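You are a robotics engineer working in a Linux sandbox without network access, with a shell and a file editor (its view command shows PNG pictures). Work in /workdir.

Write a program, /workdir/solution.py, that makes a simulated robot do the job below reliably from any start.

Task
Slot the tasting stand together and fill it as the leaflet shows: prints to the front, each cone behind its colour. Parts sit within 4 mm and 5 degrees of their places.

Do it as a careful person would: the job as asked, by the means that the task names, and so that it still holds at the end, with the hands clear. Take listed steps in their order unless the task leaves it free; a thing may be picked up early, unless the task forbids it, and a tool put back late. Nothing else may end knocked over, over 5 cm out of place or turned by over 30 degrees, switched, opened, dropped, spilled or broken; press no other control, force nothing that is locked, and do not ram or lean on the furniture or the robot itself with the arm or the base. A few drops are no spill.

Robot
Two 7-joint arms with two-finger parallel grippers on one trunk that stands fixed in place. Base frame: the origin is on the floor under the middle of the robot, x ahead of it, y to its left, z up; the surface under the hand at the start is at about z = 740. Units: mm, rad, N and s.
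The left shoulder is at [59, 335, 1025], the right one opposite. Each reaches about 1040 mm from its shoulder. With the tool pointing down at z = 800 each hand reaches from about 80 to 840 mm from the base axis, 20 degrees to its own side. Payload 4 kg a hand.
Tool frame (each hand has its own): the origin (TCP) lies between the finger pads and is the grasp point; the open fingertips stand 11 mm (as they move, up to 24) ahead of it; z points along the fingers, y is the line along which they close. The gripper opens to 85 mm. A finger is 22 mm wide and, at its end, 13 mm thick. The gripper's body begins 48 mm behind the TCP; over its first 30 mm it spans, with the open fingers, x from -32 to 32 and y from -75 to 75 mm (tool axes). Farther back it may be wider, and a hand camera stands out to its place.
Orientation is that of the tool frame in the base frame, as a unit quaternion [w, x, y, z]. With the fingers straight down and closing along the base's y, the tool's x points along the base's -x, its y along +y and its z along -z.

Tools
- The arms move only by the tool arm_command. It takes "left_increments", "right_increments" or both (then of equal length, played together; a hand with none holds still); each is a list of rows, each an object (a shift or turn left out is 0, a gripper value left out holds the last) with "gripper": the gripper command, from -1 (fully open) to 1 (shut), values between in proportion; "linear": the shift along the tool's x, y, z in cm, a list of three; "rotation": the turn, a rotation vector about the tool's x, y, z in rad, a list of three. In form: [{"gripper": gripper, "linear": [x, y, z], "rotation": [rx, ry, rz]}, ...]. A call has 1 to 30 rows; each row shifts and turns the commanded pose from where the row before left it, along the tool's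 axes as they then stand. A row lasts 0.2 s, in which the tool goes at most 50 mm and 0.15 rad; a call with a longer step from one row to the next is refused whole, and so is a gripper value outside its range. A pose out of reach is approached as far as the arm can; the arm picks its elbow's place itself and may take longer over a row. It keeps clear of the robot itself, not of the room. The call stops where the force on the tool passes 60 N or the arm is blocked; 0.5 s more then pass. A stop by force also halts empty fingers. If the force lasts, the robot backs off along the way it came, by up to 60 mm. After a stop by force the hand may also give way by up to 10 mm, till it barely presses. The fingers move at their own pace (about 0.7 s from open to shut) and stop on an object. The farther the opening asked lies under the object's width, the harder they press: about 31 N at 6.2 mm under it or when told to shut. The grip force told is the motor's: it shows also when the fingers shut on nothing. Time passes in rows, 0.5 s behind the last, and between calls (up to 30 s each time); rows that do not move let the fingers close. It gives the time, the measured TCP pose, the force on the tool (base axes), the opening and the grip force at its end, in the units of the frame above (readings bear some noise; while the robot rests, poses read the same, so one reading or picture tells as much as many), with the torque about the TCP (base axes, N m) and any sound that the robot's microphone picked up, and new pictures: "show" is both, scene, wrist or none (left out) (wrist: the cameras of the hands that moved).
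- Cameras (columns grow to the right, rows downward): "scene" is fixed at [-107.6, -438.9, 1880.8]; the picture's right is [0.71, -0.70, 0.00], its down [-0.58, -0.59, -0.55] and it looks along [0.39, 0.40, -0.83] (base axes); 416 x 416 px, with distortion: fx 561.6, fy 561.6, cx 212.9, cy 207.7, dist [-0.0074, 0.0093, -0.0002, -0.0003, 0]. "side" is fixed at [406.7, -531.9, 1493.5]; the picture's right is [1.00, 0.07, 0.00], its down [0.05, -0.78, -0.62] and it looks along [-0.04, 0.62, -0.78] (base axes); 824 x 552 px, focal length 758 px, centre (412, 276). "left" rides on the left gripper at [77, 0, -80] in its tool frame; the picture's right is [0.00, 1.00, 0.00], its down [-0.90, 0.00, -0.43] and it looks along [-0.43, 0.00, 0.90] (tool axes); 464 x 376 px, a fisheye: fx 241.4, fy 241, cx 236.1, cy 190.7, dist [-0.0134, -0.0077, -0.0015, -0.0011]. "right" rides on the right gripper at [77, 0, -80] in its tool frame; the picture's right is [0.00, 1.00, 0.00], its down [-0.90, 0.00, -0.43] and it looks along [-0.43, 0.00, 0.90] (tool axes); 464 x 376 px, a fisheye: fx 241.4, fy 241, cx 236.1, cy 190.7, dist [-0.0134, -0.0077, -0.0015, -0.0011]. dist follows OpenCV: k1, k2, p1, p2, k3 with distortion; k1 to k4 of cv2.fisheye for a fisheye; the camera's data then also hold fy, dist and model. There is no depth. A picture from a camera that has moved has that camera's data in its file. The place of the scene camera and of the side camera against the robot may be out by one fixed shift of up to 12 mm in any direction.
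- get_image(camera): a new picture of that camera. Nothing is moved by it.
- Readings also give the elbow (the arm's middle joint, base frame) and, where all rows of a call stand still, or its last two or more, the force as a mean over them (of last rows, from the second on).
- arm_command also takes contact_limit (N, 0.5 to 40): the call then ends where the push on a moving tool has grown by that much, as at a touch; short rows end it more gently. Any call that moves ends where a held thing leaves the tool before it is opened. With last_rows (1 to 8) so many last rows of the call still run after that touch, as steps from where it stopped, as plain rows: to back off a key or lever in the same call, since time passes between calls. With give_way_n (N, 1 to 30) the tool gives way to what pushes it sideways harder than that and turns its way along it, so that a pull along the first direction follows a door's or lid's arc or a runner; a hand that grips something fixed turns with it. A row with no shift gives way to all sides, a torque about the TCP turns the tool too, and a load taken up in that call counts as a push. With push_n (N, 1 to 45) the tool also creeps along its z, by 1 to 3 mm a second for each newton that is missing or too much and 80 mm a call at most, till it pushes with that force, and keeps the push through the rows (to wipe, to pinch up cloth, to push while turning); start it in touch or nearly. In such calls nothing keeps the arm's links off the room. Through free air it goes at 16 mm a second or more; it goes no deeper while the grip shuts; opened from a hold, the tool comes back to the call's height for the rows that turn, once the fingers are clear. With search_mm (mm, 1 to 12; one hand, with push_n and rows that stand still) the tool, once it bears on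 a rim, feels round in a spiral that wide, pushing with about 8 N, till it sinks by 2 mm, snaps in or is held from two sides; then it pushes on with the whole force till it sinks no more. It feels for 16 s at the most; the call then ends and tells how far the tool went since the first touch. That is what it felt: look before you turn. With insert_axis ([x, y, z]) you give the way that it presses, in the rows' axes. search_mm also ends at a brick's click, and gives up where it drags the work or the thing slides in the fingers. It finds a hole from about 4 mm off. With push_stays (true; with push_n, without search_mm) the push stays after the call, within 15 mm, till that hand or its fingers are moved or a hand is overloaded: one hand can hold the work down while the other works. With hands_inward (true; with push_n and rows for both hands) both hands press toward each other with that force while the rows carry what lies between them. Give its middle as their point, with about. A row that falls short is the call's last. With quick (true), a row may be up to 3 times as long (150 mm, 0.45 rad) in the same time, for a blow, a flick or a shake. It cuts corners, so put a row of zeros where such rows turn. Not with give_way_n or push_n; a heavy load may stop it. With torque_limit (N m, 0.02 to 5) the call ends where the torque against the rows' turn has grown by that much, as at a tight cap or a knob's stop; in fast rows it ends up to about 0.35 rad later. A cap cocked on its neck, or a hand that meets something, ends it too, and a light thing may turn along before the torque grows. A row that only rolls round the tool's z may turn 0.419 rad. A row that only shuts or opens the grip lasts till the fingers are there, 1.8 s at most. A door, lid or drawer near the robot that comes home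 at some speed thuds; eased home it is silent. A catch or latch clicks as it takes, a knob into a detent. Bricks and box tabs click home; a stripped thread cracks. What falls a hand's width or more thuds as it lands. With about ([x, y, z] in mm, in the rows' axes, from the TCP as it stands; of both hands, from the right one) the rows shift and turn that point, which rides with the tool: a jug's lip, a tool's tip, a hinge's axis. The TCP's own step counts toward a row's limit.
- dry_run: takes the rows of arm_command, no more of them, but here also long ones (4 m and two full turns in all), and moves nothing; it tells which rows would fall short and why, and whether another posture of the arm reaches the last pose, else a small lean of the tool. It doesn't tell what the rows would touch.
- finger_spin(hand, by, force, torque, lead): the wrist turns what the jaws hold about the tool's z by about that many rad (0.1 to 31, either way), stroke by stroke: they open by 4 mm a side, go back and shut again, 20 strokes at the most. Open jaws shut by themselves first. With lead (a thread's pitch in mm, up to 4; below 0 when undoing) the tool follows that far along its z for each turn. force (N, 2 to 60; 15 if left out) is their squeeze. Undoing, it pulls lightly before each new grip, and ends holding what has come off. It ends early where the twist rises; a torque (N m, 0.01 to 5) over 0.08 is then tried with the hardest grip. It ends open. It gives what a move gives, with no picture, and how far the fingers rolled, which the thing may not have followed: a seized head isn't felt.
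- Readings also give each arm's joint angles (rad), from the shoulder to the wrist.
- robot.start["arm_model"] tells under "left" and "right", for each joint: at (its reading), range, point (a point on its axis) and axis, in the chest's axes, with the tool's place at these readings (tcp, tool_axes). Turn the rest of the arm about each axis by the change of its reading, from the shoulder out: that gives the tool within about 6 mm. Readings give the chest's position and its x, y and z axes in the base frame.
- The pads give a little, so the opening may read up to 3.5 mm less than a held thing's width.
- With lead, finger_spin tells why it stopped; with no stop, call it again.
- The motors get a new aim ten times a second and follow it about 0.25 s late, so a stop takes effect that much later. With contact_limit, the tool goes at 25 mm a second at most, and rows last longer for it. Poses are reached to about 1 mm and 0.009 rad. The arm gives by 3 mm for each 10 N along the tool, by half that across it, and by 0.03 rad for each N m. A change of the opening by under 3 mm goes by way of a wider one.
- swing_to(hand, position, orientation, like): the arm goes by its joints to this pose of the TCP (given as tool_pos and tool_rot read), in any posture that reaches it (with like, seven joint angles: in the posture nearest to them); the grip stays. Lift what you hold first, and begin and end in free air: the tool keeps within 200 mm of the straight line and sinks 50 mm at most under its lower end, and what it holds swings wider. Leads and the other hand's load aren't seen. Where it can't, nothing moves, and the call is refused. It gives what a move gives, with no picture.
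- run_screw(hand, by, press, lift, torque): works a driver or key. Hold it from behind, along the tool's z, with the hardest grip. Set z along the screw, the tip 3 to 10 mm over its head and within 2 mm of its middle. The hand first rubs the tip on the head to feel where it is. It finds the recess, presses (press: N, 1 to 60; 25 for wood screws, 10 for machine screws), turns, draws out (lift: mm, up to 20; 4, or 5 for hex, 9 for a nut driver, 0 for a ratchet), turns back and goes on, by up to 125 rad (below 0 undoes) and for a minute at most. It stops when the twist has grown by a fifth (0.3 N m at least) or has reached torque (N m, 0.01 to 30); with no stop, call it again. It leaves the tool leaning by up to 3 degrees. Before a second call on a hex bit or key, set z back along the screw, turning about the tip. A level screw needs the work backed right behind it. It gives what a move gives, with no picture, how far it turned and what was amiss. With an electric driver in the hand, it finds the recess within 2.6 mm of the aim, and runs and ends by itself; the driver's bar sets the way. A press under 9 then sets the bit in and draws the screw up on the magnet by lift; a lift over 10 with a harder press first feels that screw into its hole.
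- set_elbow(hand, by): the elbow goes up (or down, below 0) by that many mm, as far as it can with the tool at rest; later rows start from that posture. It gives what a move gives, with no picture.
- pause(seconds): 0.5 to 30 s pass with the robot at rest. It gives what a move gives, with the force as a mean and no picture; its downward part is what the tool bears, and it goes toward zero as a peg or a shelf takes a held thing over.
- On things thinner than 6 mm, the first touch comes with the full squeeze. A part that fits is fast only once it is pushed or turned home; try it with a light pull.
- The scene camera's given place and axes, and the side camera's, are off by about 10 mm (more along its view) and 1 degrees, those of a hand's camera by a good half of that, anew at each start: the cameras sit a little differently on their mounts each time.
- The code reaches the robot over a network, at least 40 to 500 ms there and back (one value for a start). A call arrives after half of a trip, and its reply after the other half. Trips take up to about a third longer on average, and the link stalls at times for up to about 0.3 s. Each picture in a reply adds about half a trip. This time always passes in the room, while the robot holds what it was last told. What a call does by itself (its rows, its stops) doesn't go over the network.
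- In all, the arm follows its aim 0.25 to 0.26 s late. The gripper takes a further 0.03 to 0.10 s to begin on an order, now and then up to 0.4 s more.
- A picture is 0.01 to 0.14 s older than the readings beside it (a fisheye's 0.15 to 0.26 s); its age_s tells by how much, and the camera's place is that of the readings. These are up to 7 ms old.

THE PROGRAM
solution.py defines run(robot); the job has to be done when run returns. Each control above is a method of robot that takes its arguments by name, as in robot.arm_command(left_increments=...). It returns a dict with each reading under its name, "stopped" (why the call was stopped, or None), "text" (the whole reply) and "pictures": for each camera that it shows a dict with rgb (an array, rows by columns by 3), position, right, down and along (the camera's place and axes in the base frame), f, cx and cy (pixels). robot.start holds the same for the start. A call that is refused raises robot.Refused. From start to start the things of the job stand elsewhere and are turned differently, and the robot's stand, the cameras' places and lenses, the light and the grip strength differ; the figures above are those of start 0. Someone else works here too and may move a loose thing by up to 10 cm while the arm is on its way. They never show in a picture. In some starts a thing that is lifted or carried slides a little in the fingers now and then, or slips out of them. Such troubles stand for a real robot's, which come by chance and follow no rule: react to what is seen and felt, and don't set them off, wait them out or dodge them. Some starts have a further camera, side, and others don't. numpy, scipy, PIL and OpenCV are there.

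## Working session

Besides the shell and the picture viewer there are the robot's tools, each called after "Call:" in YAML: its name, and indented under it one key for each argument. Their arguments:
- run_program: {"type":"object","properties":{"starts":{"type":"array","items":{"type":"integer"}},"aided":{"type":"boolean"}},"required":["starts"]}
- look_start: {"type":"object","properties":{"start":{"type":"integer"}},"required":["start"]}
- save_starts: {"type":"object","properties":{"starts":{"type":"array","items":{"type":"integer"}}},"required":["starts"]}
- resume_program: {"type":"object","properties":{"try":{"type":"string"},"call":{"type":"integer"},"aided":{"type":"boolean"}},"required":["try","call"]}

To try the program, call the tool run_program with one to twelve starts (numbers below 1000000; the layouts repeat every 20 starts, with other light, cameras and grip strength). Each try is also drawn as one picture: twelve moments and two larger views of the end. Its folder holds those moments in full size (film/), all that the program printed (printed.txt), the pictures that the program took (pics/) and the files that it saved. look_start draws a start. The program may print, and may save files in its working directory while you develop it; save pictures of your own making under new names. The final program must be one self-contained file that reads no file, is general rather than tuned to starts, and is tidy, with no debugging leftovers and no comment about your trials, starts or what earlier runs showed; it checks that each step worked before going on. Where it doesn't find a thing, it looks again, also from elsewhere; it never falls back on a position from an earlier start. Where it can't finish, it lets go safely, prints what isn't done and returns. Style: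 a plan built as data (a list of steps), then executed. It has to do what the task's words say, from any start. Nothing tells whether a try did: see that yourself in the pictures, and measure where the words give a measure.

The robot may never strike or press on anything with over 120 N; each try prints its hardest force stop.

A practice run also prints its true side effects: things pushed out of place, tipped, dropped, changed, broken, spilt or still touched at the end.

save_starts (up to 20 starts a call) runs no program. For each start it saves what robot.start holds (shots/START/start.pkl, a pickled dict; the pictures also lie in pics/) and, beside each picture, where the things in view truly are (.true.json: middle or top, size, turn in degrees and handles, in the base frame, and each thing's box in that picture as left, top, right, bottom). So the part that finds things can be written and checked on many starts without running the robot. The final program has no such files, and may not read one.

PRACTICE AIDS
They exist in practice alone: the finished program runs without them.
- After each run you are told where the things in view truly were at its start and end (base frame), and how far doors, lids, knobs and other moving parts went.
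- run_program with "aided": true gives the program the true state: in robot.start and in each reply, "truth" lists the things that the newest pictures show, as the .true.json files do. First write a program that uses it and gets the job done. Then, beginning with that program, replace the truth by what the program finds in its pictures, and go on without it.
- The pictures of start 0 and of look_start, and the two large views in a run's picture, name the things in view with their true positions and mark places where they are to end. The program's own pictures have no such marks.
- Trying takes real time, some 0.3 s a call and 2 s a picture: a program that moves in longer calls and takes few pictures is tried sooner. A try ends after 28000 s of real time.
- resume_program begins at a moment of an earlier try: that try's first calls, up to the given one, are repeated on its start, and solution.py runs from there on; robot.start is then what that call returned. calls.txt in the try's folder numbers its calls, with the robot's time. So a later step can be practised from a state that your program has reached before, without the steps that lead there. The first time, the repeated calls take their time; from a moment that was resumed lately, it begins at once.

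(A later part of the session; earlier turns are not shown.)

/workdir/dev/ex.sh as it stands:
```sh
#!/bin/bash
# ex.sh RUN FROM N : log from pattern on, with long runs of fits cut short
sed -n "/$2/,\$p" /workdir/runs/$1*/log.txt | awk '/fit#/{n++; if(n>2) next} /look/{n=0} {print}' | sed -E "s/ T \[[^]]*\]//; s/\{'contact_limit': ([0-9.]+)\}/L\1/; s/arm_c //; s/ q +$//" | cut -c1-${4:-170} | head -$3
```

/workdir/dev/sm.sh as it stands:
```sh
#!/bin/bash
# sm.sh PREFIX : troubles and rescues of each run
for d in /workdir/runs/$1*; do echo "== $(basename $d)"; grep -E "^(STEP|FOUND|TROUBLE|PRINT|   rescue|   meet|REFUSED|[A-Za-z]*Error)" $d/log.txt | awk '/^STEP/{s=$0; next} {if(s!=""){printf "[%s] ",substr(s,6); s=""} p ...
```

```bash
cd /workdir; mkdir -p dev/bak/025; cp dev/p[0-9]_*.py dev/bak/025/; dev/sm.sh 025 140 | grep -v '^$' | sed 's/PRINT The stand is built and filled./ok/' | paste -sd' ' | sed 's/== /\n/g'; grep -c "search_mm" runs/025_*/log.txt | grep -v ':0'
```

```text
025_start20 [inspect] ok 
025_start300011 [inspect] ok 
025_start48 [inspect] F [335.63 -108.12 777.39] [-0. 0.06 1. ] | ok 
025_start482 [front side board] LOST | F [421.05 312.07 809.23] [0.07 -0.01 1. ] [inspect] ok 
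025_start52 [inspect] ok 
025_start53 [inspect] ok 
025_start54 [inspect] ok 
025_start55 [inspect] ok 
025_start56 [inspect] ok 
025_start57 [inspect] ok 
025_start58 [toothpick pot] Blocked('the left hand met something') | Trouble('no free way for the left arm') | F [323.84 604.53 753.6 ] [-0.73 -0.69 0.04] |  rescue left [(28.0, array([-9., 0., 7.]), array([-1., 0., 0.])), (28.0, array([-2., 0., 24.]), array([-0.26, 0. , -0.97]))] |  meet 2.5 2.4 [inspect] ok 
025_start59 [red cone] LOST | F [522.88 -270.37 833.1 ] [0.05 0.05 1. ] [inspect] ok
runs/025_start48/log.txt:1
runs/025_start52/log.txt:1
```

View /workdir/runs/025_start58/film.png

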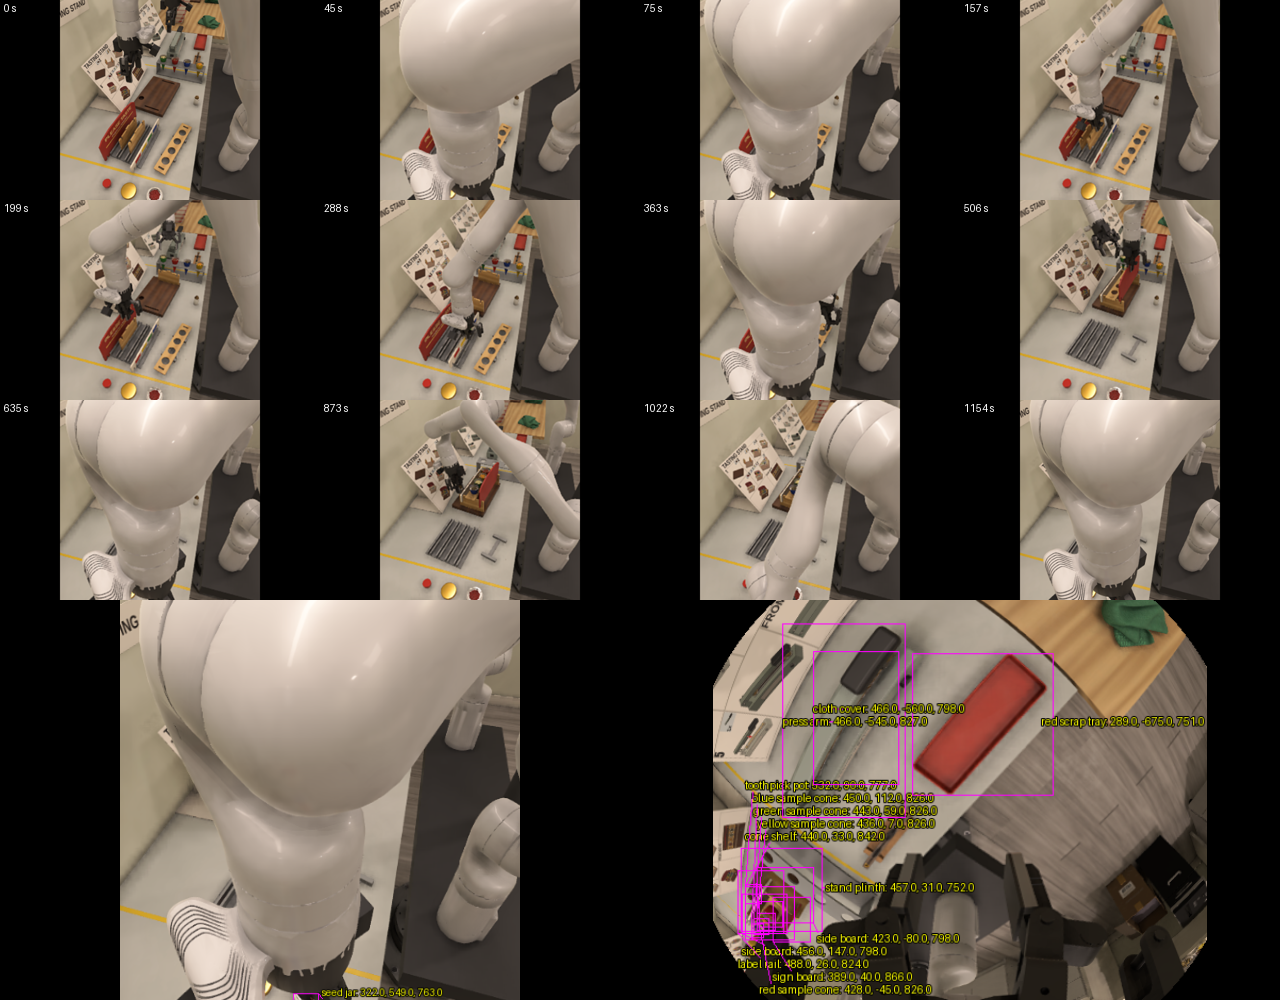

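```bash
cd /workdir; dev/ex.sh 025_start58 "STEP toothpick" 52 210
```

```text
STEP toothpick pot
   choice left 2.5 [ 0.26  0.   -0.97] 56
#317 831s l 2  [452.0, 111.7, 938.8] F [-0.1, 0.4, 0.4] w 40.5 0.1
#318 839s l 29  [235.8, 32.2, 917.1] F [0.2, 1.0, -0.7] w 40.5 0.1 q [0.7, 0.5, -0.8, 1.9, 0.6, 1.1, 0.6] 
#319 840s l 2  [235.8, 32.2, 917.3] F [-0.4, -0.3, -0.2] w 40.5 0.1
look 86 left [235.4 32.0 917.4|-135.2 t15.3]
  fit#422 toothpick pot [86] [239.3 34.6 740.3|45.0 t0.3] d [ 0.7  0.4 -0.2 -0.  -0.   0. ] 0.65/68
  fit#423 toothpick pot [86] [243.0 34.8 740.5|45.0 t0.4] d [-2.9  4.2 -0.   0.   0.   0. ] 0.47/68
#320 844s l 12 L6 [236.1, 30.4, 843.7] F [0.4, 0.4, 0.7] w 40.5 0.1 q [0.8, 0.6, -0.7, 2.0, 0.7, 1.0, 0.4] 
#321 846s l 2  [236.2, 30.3, 843.9] F [-0.3, -1.4, 0.4] w 40.5 0.0
look 87 left [235.6 29.9 844.1|-135.1 t15.1]
  fit#429 toothpick pot [87] [239.1 34.6 740.1|45.0 t0.3] d [-0.2  0.1 -0.2  0.  -0.   0. ] 0.50/68
  fit#430 toothpick pot [87] [244.3 36.8 740.3|45.0 t0.3] d [-1.3  4.3 -0.  -0.1 -0.  -0. ] 0.29/68
#322 848s l 5 L6 [237.0, 31.6, 823.1] F [0.1, 1.0, -0.1] w 40.5 0.0
#323 852s l 15 L5 [237.4, 31.0, 787.8] F [0.1, 0.9, -0.6] w 40.5 0.2 q [0.8, 0.7, -0.6, 2.1, 0.9, 0.8, 0.3] 
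#324 854s l 6  [237.3, 32.0, 787.1] F [-1.2, 0.1, 0.9] w 27.7 40.1
#325 856s l 10 L12 [237.8, 33.1, 816.8] F [-0.2, 0.2, 0.0] w 27.7 40.3 q [0.8, 0.6, -0.7, 2.1, 0.8, 0.9, 0.4] 
#326 866s r 24  [292.3, -643.3, 1091.9] F [-1.6, 0.7, 0.5] w 85.3 0.1 q [-0.9, 0.2, 0.0, 1.5, -0.0, 1.5, 0.1] 
#327 873s l 30  [537.1, 90.8, 837.5] F [0.7, -0.7, -0.3] w 27.7 40.0 q [0.3, 0.9, -0.2, 1.1, 0.1, 1.3, -0.4] 
#328 874s l 1  [537.3, 90.6, 837.8] F [0.5, 0.2, -0.2] w 27.7 40.0
#329 880s r 25  [493.3, -36.8, 919.7] F [0.4, -0.7, 0.0] w 85.3 0.0 q [-0.1, 0.5, -0.5, 2.0, -0.9, 0.5, -1.4] 
#330 881s l 2  [537.3, 90.6, 837.8] F [-0.3, 0.2, -0.6] w 27.7 39.6
look 88 left [537.5 90.5 837.6|-8.1 t14.6]
#331 882s r 2  [493.4, -36.9, 919.8] F [-0.1, -0.4, -0.1] w 85.3 0.0
look 89 right [493.9 -36.2 920.2|-105.0 t39.9]
  fit#436 plinth [88, 89] [457.8 30.3 740.0|81.7 t0.0] d [-0.1 -0.   0.  -0.   0.  -0. ] 0.48/81 0.92/60
  fit#437 plinth [88, 89] [444.0 -63.8 740.0|81.6 t0.0] d [-0.1  0.   0.  -0.  -0.  -0. ] 0.00/82 0.34/68
   off [-1.26  3.03 23.64  6.9  -0.91  2.19]
#332 888s l 5 L6 [534.7, 88.0, 814.1] F [-0.5, 0.5, 0.4] w 27.7 39.3
#333 890s l 2  [534.6, 88.0, 814.0] F [-0.1, 0.5, -0.6] w 27.7 40.0
look 90 left [534.7 87.6 814.5|-8.6 t15.3]
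#334 891s r 2  [493.4, -36.9, 919.8] F [-1.0, 0.4, -0.9] w 85.3 0.0
look 91 right [493.9 -36.2 920.2|-105.0 t39.9]
  fit#476 plinth [90, 91] [457.8 30.2 740.0|81.7 t0.0] d [-0.1 -0.   0.  -0.  -0.   0. ] 0.20/64 0.90/49
  fit#477 plinth [90, 91] [444.0 -63.8 740.0|81.6 t0.0] d [-0.  0.  0. -0.  0. -0.] 0.00/50 0.34/68
   off [-32.17   4.34  34.39   2.92  90.81 -10.59]
#335 900s l 14 L6 [537.2, 86.7, 813.5] F [0.1, 0.0, 0.3] w 27.7 39.7 q [0.4, 1.2, -0.2, 0.7, 0.1, 1.8, -0.4] left hand out of reach, approached as far as the arm can: row 4 (row 4: joint 6 at its end (1 is at t
TROUBLE Blocked('the left hand met something')
#336 905s r 24  [287.3, -642.4, 1090.2] F [-0.5, -0.2, 0.2] w 85.3 0.0 q [-0.9, 0.2, 0.0, 1.5, -0.0, 1.4, 0.1] 
#337 912s l 27  [288.8, 641.4, 1088.6] F [-0.3, -0.7, -0.2] w 27.7 39.9 q [-0.7, 0.2, 0.3, 1.5, -0.1, 1.4, 0.1] 
#338 913s swing l 0  [288.9, 641.4, 1088.3] F [0.1, 0.7, -0.8] w 27.7 39.4 q [-0.9, 0.2, 0.1, 1.5, -0.0, 1.4, 0.1] 
TROUBLE Trouble('no free way for the left arm')
#339 920s l 30 L5 [288.3, 641.5, 1027.7] F [-1.0, 0.9, -0.6] w 27.7 39.3 q [-0.9, 0.2, 0.0, 1.7, 0.0, 1.2, 0.1] 
#340 926s l 30 L5 [288.2, 642.0, 967.9] F [-0.5, -0.9, -1.0] w 27.7 39.8 q [-0.9, 0.3, 0.0, 1.8, 0.0, 1.1, 0.1] 
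#341 933s l 30 L5 [288.6, 641.8, 909.1] F [0.0, -0.6, 0.0] w 27.7 39.5 q [-0.9, 0.4, 0.0, 1.9, -0.0, 0.9, 0.1] 
#342 940s l 30 L5 [288.5, 643.2, 848.9] F [0.0, 0.2, -0.7] w 27.7 39.8 q [-0.9, 0.5, 0.0, 2.0, -0.0, 0.7, 0.1] 
#343 942s l 30 L5 [288.5, 643.2, 838.3] F [0.4, 0.1, 0.8] w 27.7 40.1 q [-0.9, 0.5, 0.0, 2.0, -0.0, 0.7, 0.1] stopped in row 8 (left hand): touch
#344 944s l 4  [288.5, 643.1, 838.2] F [0.3, 0.3, 0.6] w 40.4 0.1
#345 947s l 13 L10 [289.1, 643.2, 891.6] F [-0.4, -0.3, -1.3] w 40.4 0.2 q [-0.9, 0.4, 0.0, 1.9, -0.0, 0.8, 0.1] 
#346 950s l 11 L15 [288.7, 643.6, 938.6] F [0.2, 1.0, 0.8] w 40.4 0.1 q [-0.9, 0.3, 0.0, 1.9, -0.0, 1.0, 0.1] 
#347 952s l 8  [287.8, 640.8, 1089.8] F [0.5, 0.9, 0.3] w 40.4 0.1
#348 954s l 2  [287.8, 640.8, 1089.6] F [0.1, 0.3, 0.4] w 85.3 0.1
```

```bash
cd /workdir; wc -l dev/p[0-9]_*.py; cat dev/p7_hands.py
```

```text
    74 dev/p1_math.py
   305 dev/p2_shapes.py
   337 dev/p3_vision.py
   395 dev/p4_arm.py
   362 dev/p5_survey.py
   309 dev/p6_job.py
   401 dev/p7_hands.py
  2183 total
# ---------------------------------------------------------------- keeping track

IN_HAND = freedom(4, 0.7, 4, 1, 4, 0.7)
ROUND_IN_HAND = freedom(8, 8, 4, 4, 4, 0.01)
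IN_SEAT = freedom(3, 3, 3, 3, 3, 1)
ROUND_IN_SEAT = freedom(3, 3, 3, 3, 3, 0.01)
AS_SEEN = freedom(0.2, 0.2, 0.2, 0.05, 0.05, 0.05)


def track_stand(cell, views):
    """Follow the plinth, and with it all that stands on it."""
    plinth = cell.things["plinth"]
    before = plinth.pose
    if not borne_out(cell, plinth, views, freedom(3, 3, 0.01, 0.001, 0.001, 1), least=0.4):
        raise Moved("plinth")
    for name in cell.placed:
        cell.things[name].pose = plinth.pose @ inverse(before) @ cell.things[name].pose


def track_load(cell, arm, views):
    """Follow the held part, which may have slid or turned between the pads."""
    part, pads = arm.load, arm.tool @ shift(z=12)
    slides, rolls, play = (0, 6, 12, 18, 24, -8), (0,), IN_HAND
    if arm.kind.is_round:
        slides, rolls, play = (0, 10), (0, -8, 8), ROUND_IN_HAND
    elif np.abs(arm.grip[:3, 1]).max() < 0.99:
        slides, rolls, play = (0, 10), ROLLS, ANY_WAY
    elif abs(arm.grip[1, 1]) < 0.99:
        play = ANY_WAY
    for swings in (product(slides, rolls, (0, -7, 7)), product((0,), (0,), range(-90, 91, 6))):
        guesses = [shift(z=-slide) @ pads @ turn(x=roll, y=pitch) @ inverse(pads) @ part.pose
                   for slide, roll, pitch in swings]
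        if borne_out(cell, part, views, play, guesses, 0.5):
            break
    else:
        raise Trouble("can't make out the %s in the hand" % part.name)
    arm.grip = inverse(part.pose) @ arm.tool


def post_watcher(cell, arm, target):
    """Bring the other hand to where its camera looks at the held part along the closing line."""
    watcher, part = cell.other(arm), arm.load
    middle = carry(part.pose, (0, 0, 0))
    screens = Boxes.join([cell.screens(part), arm.boxes()])
    marks = carry(part.pose, part.shape.edges(carry(inverse(part.pose), watcher.tool[:3, 3]))[0])[::3]
    ranked = []
    for yaw in range(0, 360, 15):
        for lean in (10, 25, 40):
            for distance in (230, 280, 340):
                tool = cell.aim(watcher, middle, distance, yaw, lean)
                eye = carry(tool, MOUNT[:3, 3])
                if 330 < watcher.stretch(tool) < 700 and tool[2, 3] > TABLE + 90:
                    way, swing = gap(watcher.tool, tool)
                    ranked.append((distance / 250 - 2.5 * min(abs(unit(middle - eye) @ part.pose[:3, 1]), 0.75)
                                   + way / 1500 + swing / 600 + 3 * screens.hide(eye, marks).mean(), tool))
    ranked.sort(key=lambda pair: pair[0])
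    cell.open_safely(watcher, FULL_OPENING)
    hand = gripper_boxes(FULL_OPENING)
    sweep = Boxes.join(hand.at(shift(z=z) @ target @ arm.grip) for z in (0, 60))
    tools = [tool for _, tool in ranked if hand.at(tool).clearance(sweep) > 20]
    return [watcher] if cell.go_to_any(watcher, tools, (watcher,)) else []


# ---------------------------------------------------------------- picking up and putting down

FEELERS = ((0, 0), (0, 0), (0, 1), (0, -1), (1, 0), (-1, 0), (0.9, 0.9), (-0.9, -0.9), (0.9, -0.9), (-0.9, 0.9))


def approach(cell, step, choice):
    """Come down on the part, looking at it first from over the tall things and then from close by."""
    arm, part = choice.arm, cell.things[step.part]
    hold = part.pose @ choice.grip
    highs = [rise for rise in np.arange(TALL_THINGS + 40 - hold[2, 3], choice.standoff + 20, -20)
             if arm.stretch(shift(z=rise) @ hold) < LONGEST_REACH - 5]
    for rise in highs[:1] + [choice.standoff]:
        goal = shift(z=rise) @ part.pose @ choice.grip
        if highs and rise == choice.standoff:
            cell.settle(arm, goal, 3.0)
        else:
            cell.travel(arm, goal)
        views, expected = [cell.look(arm)], part.pose
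        guesses = [shift(*offset) @ expected for offset in disc(9, 0, 6)]
        if not borne_out(cell, part, views, step.kind.play, guesses, 0.45) or gap(expected, part.pose)[0] > 20:
            part.pose = expected
            raise Moved(part.name)
    for name in set(RACK_BOARDS) - cell.placed - {part.name} if part.name in RACK_BOARDS else ():
        borne_out(cell, cell.things[name], views, IN_RACK)


def pick_up(cell, step, choice):
    arm, kind, part = choice.arm, step.kind, cell.things[step.part]
    part.pose = part.pose @ choice.take
    cell.open_safely(arm, kind.gape)
    approach(cell, step, choice)
    hold = part.pose @ choice.grip
    hand, obstacles = gripper_boxes(kind.gape), cell.obstacles(part)
    over = shift(z=choice.standoff - 19) @ hold
    room, wide = evasion(over, hand, obstacles, 8.0)
    if room < 0:
        raise Trouble("the hand has no room beside the " + part.name)
    aside = evasion(hold, hand, obstacles, finger_play(kind))[1]
    cell.settle(arm, shift(z=19) @ over @ shift(y=wide), 2.0)
    cell.settle(arm, over @ shift(y=wide), 1.5)
    cell.settle(arm, over @ shift(y=aside), 0.6)
    if cell.nudge(arm, (0, 0, hold[2, 3] - arm.tool[2, 3]), 3.0, contact_limit=5):
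        if arm.tool[2, 3] - hold[2, 3] > 0.3 * kind.bites[0]:
            raise Blocked("the fingers met something beside the " + part.name)
        hold[2, 3] = arm.tool[2, 3] + 1.5
    rows = rows_through(arm.tool, between(arm.tool, frame(hold[:3, 3], arm.tool[:3, :3]), step=1.0))
    rows[0]["gripper"] = gripper_value(kind.width + 3)
    close_on(cell, arm, kind, part, rows)
    lift_off(cell, arm, kind.lift)


def close_on(cell, arm, kind, part, rows):
    """Play the last rows of the way to a part, shut the fingers and see that they hold it."""
    cell.command(arm, rows + [{}, {"gripper": 1}, {}, {}])
    if not kind.width - 4.5 < arm.opening < kind.width + 2.5:
        cell.set_opening(arm, kind.gape)
        raise Moved(part.name)
    cell.homes.setdefault(part.name, part.pose)
    arm.load, arm.kind, arm.grip, arm.source = part, kind, inverse(part.pose) @ arm.tool, part.pose
    if abs(arm.grip[1, 1]) > 0.99:
        arm.grip[1, 3] = 0.0


def lift_off(cell, arm, rise):
    if cell.nudge(arm, (0, 0, rise), 4.0, contact_limit=12):
        name = arm.load.name
        put_back(cell, arm)
        raise Trouble("the %s doesn't come free" % name)


def seize(cell, catch, part):
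    """From the standoff, go in along the fingers and close them on the part."""
    arm, hold = catch.arm, part.pose @ catch.grip
    cell.settle(arm, hold @ shift(z=-0.6 * STANDOFF), 0.6)
    way = (hold - arm.tool)[:3, 3]
    if cell.nudge(arm, way, 3.0, contact_limit=5):
        missing = np.linalg.norm((hold - arm.tool)[:3, 3])
        cell.nudge(arm, -unit(way) * (STANDOFF if missing > 5 else 2.5), contact_limit=10)
        if missing > 5:
            raise Blocked("the fingers met something beside the " + part.name)
    close_on(cell, arm, catch.kind, part, [{"gripper": gripper_value(catch.kind.width + 3)}])


def hand_over(cell, giving, taking):
    """Pass the held part to the other hand in the air."""
    giver, taker, part = giving.arm, taking.arm, giving.arm.load
    cell.park(taker)
    cell.set_opening(taker, taking.kind.gape)
    if not cell.go_to_any(giver, [pose @ giving.grip for pose in meetings(cell, giving, taking)], (giver,)):
        raise Trouble("the hands can't meet")
    for _ in range(3):
        goal = part.pose @ taking.grip @ shift(z=-STANDOFF)
        if not cell.try_travel(taker, goal):
            raise Trouble("the hands can't meet")
        track_load(cell, giver, [cell.look(giver), cell.look(taker)])
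        distance, angle = gap(goal, part.pose @ taking.grip @ shift(z=-STANDOFF))
        dbg('   meet', round(distance, 1), round(angle, 1))
        if distance < 10 and angle < 5:
            break
    if gripper_boxes(taking.kind.gape).at(part.pose @ taking.grip).clearance(giver.boxes()) < 1:
        raise Trouble("the %s has slid too far" % part.name)
    seize(cell, taking, part)
    giver.load, taker.source = None, cell.homes[part.name]
    cell.set_opening(giver, giving.kind.gape)
    cell.nudge(giver, -STANDOFF * giver.tool[:3, 2], contact_limit=8)


def rescue(cell, step, views):
    """Take up a part that lies in any way, so that a hand holds it fit for its seat; returns the seat."""
    part = cell.things[step.part]
    chain, seat = plan_rescue(cell, step)
    dbg('   rescue', chain[0].arm.name, [(c.kind.width, carry(c.grip, (0, 0, finger_reach(c.kind.width))).round(), c.grip[:3, 2]) for c in chain])
    catch = chain[0]
    part.pose = part.pose @ catch.take
    cell.open_safely(catch.arm, catch.kind.gape)
    cell.travel(catch.arm, part.pose @ catch.grip @ shift(z=-STANDOFF))
    close = [cell.look(catch.arm)]
    if not (borne_out(cell, part, views + close, ANY_WAY) and borne_out(cell, part, close, AS_SEEN, least=0.3)):
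        raise Moved(part.name)
    seize(cell, catch, part)
    lift_off(cell, catch.arm, 70)
    for giving, taking in zip(chain, chain[1:]):
        hand_over(cell, giving, taking)
    return seat


def seat_pose(cell, step, seat, views):
    """Where the part is to go: what hangs on the side boards goes by how they lean."""
    plinth = cell.things["plinth"]
    if step.kind not in (RAIL_KIND, SHELF_KIND, SIGN_KIND):
        return plinth.pose @ seat
    leans = []
    for side in (thing for thing in cell.things.values() if thing.shape is SIDE):
        borne_out(cell, side, views, freedom(0.5, 0.3, 0.5, 2, 0.2, 0.3), reaches=(5, 3, 2))
        x = carry(inverse(plinth.pose) @ side.pose, (0, 0, SHOULDER))[0]
        leans.append(x - math.copysign(SLOT_X, x))
    dbg('   leans', np.round(leans, 2))
    return plinth.pose @ shift(x=np.mean(leans)) @ seat


def line_up(cell, step, seat, lookers, feeler):
    """Hold the part just over its seat, correcting by what the cameras see; returns where the seat is."""
    arm = cell.holder()
    for _ in range(4):
        views = [cell.look(looker) for looker in lookers]
        track_stand(cell, views)
        track_load(cell, arm, views)
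        target = seat_pose(cell, step, seat, views) @ shift(*feeler)
        hover = shift(z=step.kind.depth + 3.5) @ target
        distance, angle = gap(arm.load.pose, hover)
        dbg('   off', to_twist(inverse(hover) @ arm.load.pose) * [1, 1, 1, 57.3, 57.3, 57.3])
        cell.settle(arm, hover @ arm.grip, 0.3 if distance < 6 else 1.0, inverse(arm.grip)[:3, 3])
        if distance < 3 and angle < 1.0:
            break
    return target


def lower(cell, step, arm, target):
    """Let the part down and tell whether it got to its seat; if not, lift it off again."""
    kind, part = step.kind, arm.load
    if not kind.press:
        early = release_height(target @ arm.grip, kind, cell.obstacles(part))
        dbg('   early', early)
        cell.settle(arm, shift(z=early + 12) @ target @ arm.grip, 0.5, inverse(arm.grip)[:3, 3])
        cell.nudge(arm, (0, 0, -11), 2.0, contact_limit=4)
        return True
    cell.nudge(arm, (0, 0, target[2, 3] - part.pose[2, 3] - 4), 1.5, contact_limit=kind.press)
    if kind.is_round and part.pose[2, 3] - target[2, 3] > kind.depth / 2:
        cell.command(arm, [{}] * 3, push_n=8, search_mm=4, insert_axis=(-arm.tool[2, :3]).tolist())
    short = part.pose[2, 3] - target[2, 3]
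    dbg('   short', round(short, 1), (inverse(target) @ part.pose)[:2, 3])
    if short < min(kind.depth / 2, 8):
        if short > 2.5:
            cell.nudge(arm, (0, 0, -short - 4), 1.5, contact_limit=1.5 * kind.press)
        return True
    cell.nudge(arm, (0, 0, kind.depth + 4 - short), 3.0)
    return False


def let_go(cell, arm):
    arm.load, kind = None, arm.kind
    cell.command(arm, [{"gripper": gripper_value(kind.width + 3.5)}, {}, {"gripper": gripper_value(kind.gape)}, {}])
    cell.nudge(arm, (0, 0, kind.top - kind.height + kind.bites[0] + 15), 5.0, contact_limit=10)


def sits_right(cell, step, views):
    """Whether the views show the part in its seat."""
    part = cell.things[step.part]
    track_stand(cell, views)
    target = part.pose = cell.things["plinth"].pose @ step.seat
    guesses = [shift(z=z) @ target @ turn(y=pitch) for z in (6, 12, 20) for pitch in (0, -4, 4)]
    seen = borne_out(cell, part, views, ROUND_IN_SEAT if step.kind.is_round else IN_SEAT, guesses, 0.45)
    middle = shift(z=step.kind.top / 2)
    distance, angle = gap(target @ middle, part.pose @ middle)
    dbg('   SEATED', part.name, seen, to_twist(inverse(target @ middle) @ part.pose @ middle) * [1, 1, 1, 57.3, 57.3, 57.3])
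    return seen and distance < (5 if step.kind.is_round else 3.2) and angle < 4


def put_down(cell, step, seat):
    arm = cell.holder()
    target = cell.things["plinth"].pose @ seat
    cell.travel(arm, shift(z=step.kind.depth + HOVER) @ target @ arm.grip)
    lookers = [arm] + post_watcher(cell, arm, target)
    if not any(lower(cell, step, arm, line_up(cell, step, seat, lookers, feeler)) for feeler in FEELERS):
        raise Trouble("the %s doesn't go in" % step.part)
    let_go(cell, arm)
    if not sits_right(cell, step, [cell.look(looker) for looker in lookers]):
        raise Trouble("the %s doesn't sit right" % step.part)


def put_back(cell, arm):
    """Set the held part down where it came from, or else right where it is."""
    place, over = arm.source @ arm.grip, shift(z=arm.kind.lift + SLIDE)
    if np.linalg.norm((place - arm.tool)[:2, 3]) > 5 and cell.try_travel(arm, over @ place):
        cell.settle(arm, over @ place, 0.5)
    cell.nudge(arm, (0, 0, TABLE - arm.load.boxes().corners[..., 2].min()), 2.0, contact_limit=5)
    let_go(cell, arm)


# ---------------------------------------------------------------- the job

ATTEMPTS = 9


def draw_back(cell):
    """Raise the empty hands that are down among the things."""
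    for arm in cell.arms:
        if not arm.load and arm.tool[2, 3] < TALL_THINGS + 40:
            cell.nudge(arm, (0, 0, 45), contact_limit=15)


def recover(cell, step, troubles, seat):
    """Take the hands back, give up a grip that has failed twice and look for what has moved."""
    last = troubles[-1]
    if cell.holder() and (seat is None or len(troubles) % 2 == 0):
        put_back(cell, cell.holder())
    draw_back(cell)
    if isinstance(last, Moved) and last.name not in cell.homes:
        if last.name == step.part and sum(str(trouble) == str(last) for trouble in troubles) > 1:
            cell.homes[step.part] = cell.things[step.part].pose
        else:
            find_again(cell, last.name)


def take(cell, step, usual):
    """Get the part into a hand that can set it down; returns its seat, or None if it sits there already.

    An upright part is taken by one of its usual holds, if that is allowed and there is room.
    """
    part, views = cell.things[step.part], []
    if step.part in cell.homes:
        seat = cell.things["plinth"].pose @ step.seat
        views = find_stray(cell, part, seat)
        found = part.pose
        if np.linalg.norm((found - seat)[:2, 3]) < 8 and sits_right(cell, step, views):
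            return None
        part.pose = found
    upright = part.pose[2, 2] > math.cos(math.radians(5))
    choice = usual and upright and (choose(cell, step) or change_hands(cell, step))
    if not choice:
        return rescue(cell, step, views or find_stray(cell, part, part.pose))
    dbg('   choice', choice.arm.name, round(choice.cost, 1), choice.grip[:3, 2], choice.standoff)
    pick_up(cell, step, choice)
    return choice.seat


def change_hands(cell, step):
    """Take the part to a halt on its way; returns how to go on from there, or None."""
    for halt in (Step(step.part, step.kind, seat) for seat in step.halts):
        choice = choose(cell, halt)
        if choice:
            pick_up(cell, halt, choice)
            put_down(cell, halt, choice.seat)
            return choose(cell, step)
    return None


def perform(cell, step):
    """Do one step, looking and trying again where something goes wrong."""
    troubles, seat = [], None
    cell.placed.discard(step.part)
    while len(troubles) < ATTEMPTS:
        try:
            if troubles:
                recover(cell, step, troubles, seat)
            if not cell.holder():
                seat = None
                seat = take(cell, step, usual=len(troubles) % 4 != 3)
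            if cell.holder():
                put_down(cell, step, seat)
            cell.placed.add(step.part)
            return
        except Trouble as trouble:
            dbg('TROUBLE', repr(trouble))
            troubles.append(trouble)
    raise troubles[-1]


def inspect(cell, plan):
    """Look over the finished stand, and put right what has shifted if nothing rests on it."""
    views = look_around(cell, cell.things["cone shelf"])
    for step in plan:
        part = cell.things[step.part]
        in_sight = sum(len(visible_edges(view, part, cell.screens(part))[0]) for view in views) > 50
        if in_sight and not sits_right(cell, step, views):
            cell.placed.discard(step.part)
            if step.kind in (SIGN_KIND, CONE_KIND, POT_KIND):
                perform(cell, step)
            elif sits_right(cell, step, views + look_around(cell, part, 120)):
                cell.placed.add(step.part)


def withdraw(cell):
    """Set down what is still held and take both hands clear."""
    for arm in cell.arms * 2:
        try:
            if arm.load:
                put_back(cell, arm)
            cell.park(arm)
        except Trouble:
            draw_back(cell)


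def run(robot):
    cell, plan = Cell(robot), []
    try:
        plan = make_plan(cell, survey(cell))
        for step in plan:
            dbg('STEP', step.part)
            perform(cell, step)
        dbg('STEP inspect')
        inspect(cell, plan)
    except Exception as trouble:
        dbg(_tb.format_exc())
        print("Stopped: %s." % trouble)
    withdraw(cell)
    left = [step.part for step in plan if step.part not in cell.placed] if plan else ["all parts"]
    print("Not in place: %s." % ", ".join(left) if left else "The stand is built and filled.")
```

```bash
cd /workdir; cat dev/p6_job.py
```

```text
# ---------------------------------------------------------------- the plan

LEANS = (0, -15, 15, -30, 30)
ANY_TURN = tuple(range(0, 360, 15))
LONGEST_DROP = 26.0


@dataclass(eq=False)
class Kind:
    """How a kind of part is handled. The fingers close along its y."""
    width: float        # between the pads
    gape: float         # the opening on the way to it and from it
    height: float       # of the point where it is held, over its origin
    bites: tuple        # how far the fingertips may reach past that point, the best first
    top: float          # its own height
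    lift: float         # the rise that takes it clear of where it waits or sits
    depth: float        # how far over its seat it first meets the stand
    press: float        # the force that seats it; 0 for what just rests there
    symmetry: tuple     # the turns that leave it the same
    play: np.ndarray    # its freedom where it waits
    clamps: list        # where else the pads can close on it: (a frame with that line as its y, the width there)

    @property
    def is_round(self):
        return self.symmetry is ANY_TURN


@dataclass(eq=False)
class Step:
    part: str
    kind: Kind
    seat: np.ndarray    # in the plinth's frame
    halts: tuple = ()   # seats where it may change hands if no single hand can do the step


ALONG_X, ALONG_Z = turn(z=90), turn(x=90)
SIDE_CLAMPS = ([(shift(x, 0, z), THICK) for x, z in ((0, 88), (30, 83), (58, 45), (25, 8))]
               + [(shift(z=z) @ ALONG_X, width) for z, width in ((7, 80), (95, 24), (99, 24), (103, 24))]
               + [(shift(57, 0, 53) @ ALONG_Z, 74.5)])
RAIL_CLAMPS = ([(shift(x, 0, 30 if abs(x) > 100 else 40), THICK) for x in (0, -45, 45, -90, 90, -123, 123)]
               + [(shift(x, 0, 25) @ ALONG_Z, 50) for x in (0, -50, 50, -90, 90, -122, 122, -131, 131)])
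SIGN_CLAMPS = [(shift(x, 0, z), THICK) for x, z in ((0, 122), (-60, 120), (60, 120), (-122, 60), (122, 60),
                                                    (0, 10), (-70, 10), (70, 10))]
SHELF_CLAMPS = ([(shift(x, 0, 3), 52) for x in (0, 25, 53, 80, 120)]
                + [(shift(104, y, 3) @ ALONG_Z, THICK) for y in (-18, 18)])
CONE_CLAMPS = [(shift(z=CONE_HEIGHT - 4), 2 * CONE_RADIUS), (shift(z=55), 31)]
POT_CLAMPS = [(shift(z=z), 2 * POT_RADIUS) for z in (33, 7)]

SIDE_KIND = Kind(THICK, 14, SHOULDER, (25, 11), 99, 32, TAB, 8, (0, 180), IN_RACK, SIDE_CLAMPS)
RAIL_KIND = Kind(THICK, 24, 38, (17, 12), 50, 46, 2 * NOTCH, 8, (0,), IN_RACK, RAIL_CLAMPS)
SIGN_KIND = Kind(THICK, 24, 110, (15,), 134, 46, 2 * NOTCH, 8, (0,), IN_RACK, SIGN_CLAMPS)
SHELF_KIND = Kind(52, 62, 3, (15, 10), THICK, 25, 9, 6, (0, 180), ON_TABLE, SHELF_CLAMPS)
CONE_KIND = Kind(2 * CONE_RADIUS, 56, CONE_HEIGHT, (26, 21, 16, 11), CONE_HEIGHT, 85, CONE_SUNK, 0, ANY_TURN, UPRIGHT,
                 CONE_CLAMPS)
POT_KIND = Kind(2 * POT_RADIUS, 40, 31, (12, 7), 58, 30, POCKET_DEPTH, 5, ANY_TURN, UPRIGHT, POT_CLAMPS)

SIDE_FOOT = PLINTH_TOP - TAB
HUNG = SIDE_FOOT + SHOULDER - 2 * NOTCH
SHELF_FOOT = SIDE_FOOT + SHOULDER


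def make_plan(cell, colours):
    """The leaflet's steps. Cones go into every other hole first, which leaves the fingers the most room."""
    plinth, rack = cell.things["plinth"], cell.things["rack"]
    near, far = sorted((shift(x, SLOT_Y, SIDE_FOOT) @ turn(z=90) for x in (-SLOT_X, SLOT_X)),
                       key=lambda seat: gap(plinth.pose @ seat, rack.pose)[0])
    return [
        Step("front side board", SIDE_KIND, far, (near,)),
        Step("rear side board", SIDE_KIND, near),
        Step("label rail", RAIL_KIND, shift(0, SLOT_Y - NOTCH_Y, HUNG)),
        Step("cone shelf", SHELF_KIND, shift(0, SLOT_Y, SHELF_FOOT)),
        Step("sign board", SIGN_KIND, shift(0, SLOT_Y + NOTCH_Y, HUNG)),
        *[Step(colours[hole] + " cone", CONE_KIND, shift(HOLES[hole], SLOT_Y, SHELF_FOOT + THICK - CONE_SUNK))
          for hole in (0, 2, 1, 3)],
        Step("toothpick pot", POT_KIND, shift(*POCKET, PLINTH_TOP - POCKET_DEPTH)),
    ]


# ---------------------------------------------------------------- choosing a hand and a hold


@dataclass
class Choice:
    cost: float
    arm: Arm
    grip: np.ndarray    # the tool in the part's frame
    standoff: float     # how far over its hold the hand stops to look
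    take: np.ndarray    # the turn of the part's frame for picking it up
    seat: np.ndarray    # the part's place in the plinth's frame


def holds(kind):
    """The ways to hold a part, the best first: (cost, the tool in its frame, the standoff)."""
    flips = (0,) if 180 in kind.symmetry else (0, 180)
    return sorted(((abs(lean) / 12 + (kind.bites[0] - bite) / 4,
                    pointing((0, 0, kind.height), flip, lean) @ shift(z=bite - finger_reach(kind.width)),
                    kind.top - kind.height + bite + 22)
                   for lean in LEANS for flip in flips for bite in kind.bites), key=lambda hold: hold[0])


def finger_play(kind):
    return (kind.gape - kind.width) / 2 - 1.8


def evasion(tool, hand, obstacles, play):
    """The shift along the closing line, within the play, that keeps the hand clearest: (clearance, shift)."""
    best = (-np.inf, 0.0)
    for y in sorted(set(np.linspace(-play, play, 5)), key=abs):
        clearance = hand.at(tool @ shift(y=y)).clearance(obstacles, 5.0)
        if clearance > best[0] + 0.1:
            best = (clearance, y)
        if clearance >= 5.0 or clearance < -2 * play:
            break
    return best


def release_height(tool, kind, obstacles):
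    """How far over its seat a part that just rests there is let go, so that the fingers stay clear."""
    hand, height = gripper_boxes(kind.gape), 0.0
    while not kind.press and height < LONGEST_DROP:
        missing = 2.0 - hand.at(shift(z=height) @ tool).clearance(obstacles, 5.0)
        if missing <= 0:
            break
        height += max(missing, 1.0)
    return min(height, LONGEST_DROP)


def strain(arm, tool, kind, rise, obstacles, play=0.0):
    """How awkward it is to come down on a pose from so far above; infinite if it can't be done.

    Where the fingers have play, they may as a last resort edge a loose neighbour aside by as much.
    """
    top = shift(z=rise) @ tool
    if arm.stretch(top) > LONGEST_REACH:
        return np.inf
    hand = gripper_boxes(kind.gape)
    clearance = np.inf
    for height in (0, rise / 3, 2 * rise / 3, rise):
        clearance = min(clearance, evasion(shift(z=height) @ tool, hand, obstacles, play)[0])
        if clearance < 0.5 - min(2 * play, 4.5):
            return np.inf
    postures = [arm.posture(pose) for pose in (tool, top)]
    if any(joints is None for joints in postures) or arm.links(postures[0])[1:].clearance(obstacles) < 15:
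        return np.inf
    return (max(arm.stretch(top) - 650, 0) / 25 + max(380 - arm.stretch(tool), 0) / 25
            + (5 - clearance) / 2 + 30 * (clearance < 0.5)
            + 4 * max(abs(postures[0][6]) - 2.2, 0) + max(-arm.side * tool[1, 3] - 100, 0) / 60)


def easiest(options):
    """The least of (cost, angle) pairs, stopping at the first that costs next to nothing."""
    best = (np.inf, 0)
    for option in options:
        best = min(best, option)
        if best[0] < 0.05:
            break
    return best


def placing(cell, step, arm, grip, obstacles):
    """The easiest turn in which to set the part in its seat with this grip: (strain, angle)."""
    def option(angle):
        tool = cell.things["plinth"].pose @ step.seat @ turn(z=angle) @ grip
        early = release_height(tool, step.kind, obstacles)
        rise = step.kind.depth + HOVER - early
        return strain(arm, shift(z=early) @ tool, step.kind, rise, obstacles) + (early / 10) ** 2, angle

    return easiest(map(option, step.kind.symmetry))


def choose(cell, step):
    """The easiest way for one hand to take the upright part to its seat, or None."""
    part, kind = cell.things[step.part], step.kind
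    obstacles = cell.obstacles(part)
    best = None
    for own, grip, standoff in holds(kind):
        for arm in cell.arms:
            if best and best.cost <= own:
                return best
            picking, take = easiest((strain(arm, part.pose @ turn(z=angle) @ grip, kind, max(standoff, kind.lift),
                                            obstacles, finger_play(kind)), angle) for angle in kind.symmetry)
            if own + picking < (best.cost if best else np.inf):
                setting, put = placing(cell, step, arm, grip, obstacles)
                if own + picking + setting < (best.cost if best else np.inf):
                    best = Choice(own + picking + setting, arm, grip, standoff, turn(z=take), step.seat @ turn(z=put))
    return best


# ---------------------------------------------------------------- choosing how to take up a fallen part

STANDOFF = 60.0
STEEPEST = 68.0
ROLLS = (0, -12, 12, -24, 24)


@dataclass(eq=False)
class Catch:
    arm: Arm
    kind: Kind          # with the width and the gape of this grip
    grip: np.ndarray    # the tool in the part's frame
    take: np.ndarray    # the turn of the part's frame for it


def is_from_above(grip):
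    return grip[2, 2] < -0.8


def clamp_grips(kind, bites, rolls=(0,)):
    """The ways for the pads to close on a part: (cost, the kind with that width, the tool in its frame).

    Only on a wide hold can the hand be rolled against the part.
    """
    for clamp, width in kind.clamps:
        held = replace(kind, width=width, gape=min(width + 9, FULL_OPENING))
        for lean, flip, bite, roll in product(range(0, 360, 15), (0, 180), bites, rolls if width > 45 else (0,)):
            depth = bite + width / 2 * abs(math.sin(math.radians(roll)))
            grip = clamp @ pointing((0, 0, 0), flip, lean) @ turn(x=roll) @ shift(z=depth - finger_reach(width))
            yield 8 / bite + abs(clamp[0, 3]) / 60 + abs(roll) / 6 + 3 * (not is_from_above(grip)), held, grip


def can_come_in(kind, tool, obstacles):
    hand = gripper_boxes(kind.gape)
    return all(hand.at(tool @ shift(z=-back)).clearance(obstacles, 2.0) > 1 for back in np.linspace(0, STANDOFF, 4))


def can_grip(kind, grip, shape):
    """Whether the open hand is clear of the part, and the pads then have enough of it between them."""
    pads = gripper_boxes(kind.width - 14).at(grip)
    return can_come_in(kind, grip, shape.boxes) and pads.clearance(shape.boxes) < -4.5


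def can_reach(arm, tools, obstacles):
    postures = (arm.posture(tool) for tool in tools)
    return all(joints is not None and arm.links(joints)[1:].clearance(obstacles) > 15 for joints in postures)


def catches(cell, step):
    """The ways to close a hand on the part as it lies, the best first. Chance varies them from try to try.

    Last come those in which the fingertips may touch what the part lies on.
    """
    part, ranked = cell.things[step.part], []
    for cost, kind, grip in clamp_grips(step.kind, (20, 13, 9, 6, 3, 2), (0,) if step.kind.is_round else ROLLS):
        for take in (turn(z=angle) for angle in step.kind.symmetry):
            tilt = math.degrees(math.acos(np.clip(-(part.pose @ take @ grip)[2, 2], -1, 1)))
            if tilt < STEEPEST:
                ranked.append((cost + (tilt / 28) ** 2 + cell.random.random() / 2, kind, grip, take))
    surroundings, offered = [cell.obstacles(part).at(shift(z=-slack)) for slack in (0.0, 2.5)], set()
    for obstacles, (_, kind, grip, take) in product(surroundings, sorted(ranked, key=lambda row: row[0])):
        tool = part.pose @ take @ grip
        arms = [arm for arm in cell.arms if (id(grip), arm) not in offered]
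        if (arms and can_come_in(kind, tool, obstacles) and can_grip(kind, grip, part.shape)
                and gripper_boxes(kind.width).at(tool).clearance(obstacles, 2.0) > -0.5):
            for arm in sorted(arms, key=lambda arm: -arm.side * tool[1, 3]):
                if can_reach(arm, (tool, tool @ shift(z=-STANDOFF)), obstacles):
                    offered.add((id(grip), arm))
                    yield Catch(arm, kind, grip, take)


def meetings(cell, giving, taking):
    """Poses in the air in which the part can pass from one hand to the other, each coming from its own side."""
    first, second = giving.grip[:3, 2], taking.grip[:3, 2]
    hands = [gripper_boxes(catch.kind.gape).at(catch.grip) for catch in (giving, taking)]
    if abs(first @ second) > 0.72 or hands[0].clearance(hands[1]) < 4:
        return
    down, across, side = unit(first + second), unit(first - second), giving.arm.side
    level = frame(rotation=np.array([-side * np.cross(down, across), -side * across, -down]))
    centre = shift(*-(giving.grip + taking.grip)[:3, 3] / 2)
    obstacles = Boxes.join([ROBOT, airspace_floor(TABLE + 195), cell.things["leaflet"].boxes()])
    for yaw, x in product((0, 25, -25, 50, -50), (450, 370, 530)):
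        pose = shift(x, 0, TABLE + 320) @ turn(z=yaw) @ level @ centre
        if all(hand.at(pose).clearance(obstacles) > 10
               and can_reach(catch.arm, (pose @ catch.grip @ shift(z=-back) for back in (0, STANDOFF)), obstacles)
               for catch, hand in zip((giving, taking), hands)):
            yield pose


def plan_rescue(cell, step):
    """The catches that get the part from where it lies into a hand that can set it down, and its seat."""
    part = cell.things[step.part]
    obstacles = cell.obstacles(part)
    sides = [turn(z=angle) for angle in (0, 180) if angle in step.kind.symmetry]
    grips = [(kind, side @ grip) for _, kind, grip in sorted(clamp_grips(step.kind, (13, 9)), key=lambda row: row[0])
             if can_grip(kind, grip, part.shape) for side in sides]
    grips = [(step.kind, grip) for _, grip, _ in holds(step.kind)] + grips
    takers = {arm: [Catch(arm, kind, grip, turn()) for kind, grip in grips] for arm in cell.arms}

    @cache
    def seat_for(catch):
        if is_from_above(catch.grip):
            setting, put = placing(cell, replace(step, kind=catch.kind), catch.arm, catch.grip, obstacles)
            if setting < np.inf:
                return step.seat @ turn(z=put)
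        return None

    def chains(chain, passes):
        last = chain[-1]
        if seat_for(last) is not None:
            yield chain
        elif passes:
            for taking in takers[cell.other(last.arm)]:
                if (passes > 1 or is_from_above(taking.grip)) and any(True for _ in meetings(cell, last, taking)):
                    yield from chains(chain + [taking], passes - 1)

    for passes, count in ((1, 300), (2, 12)):
        for catch in islice(catches(cell, step), count):
            for chain in chains([catch], passes):
                return chain, seat_for(chain[-1])
    raise Trouble("no hand can take the %s to its place" % step.part)
```

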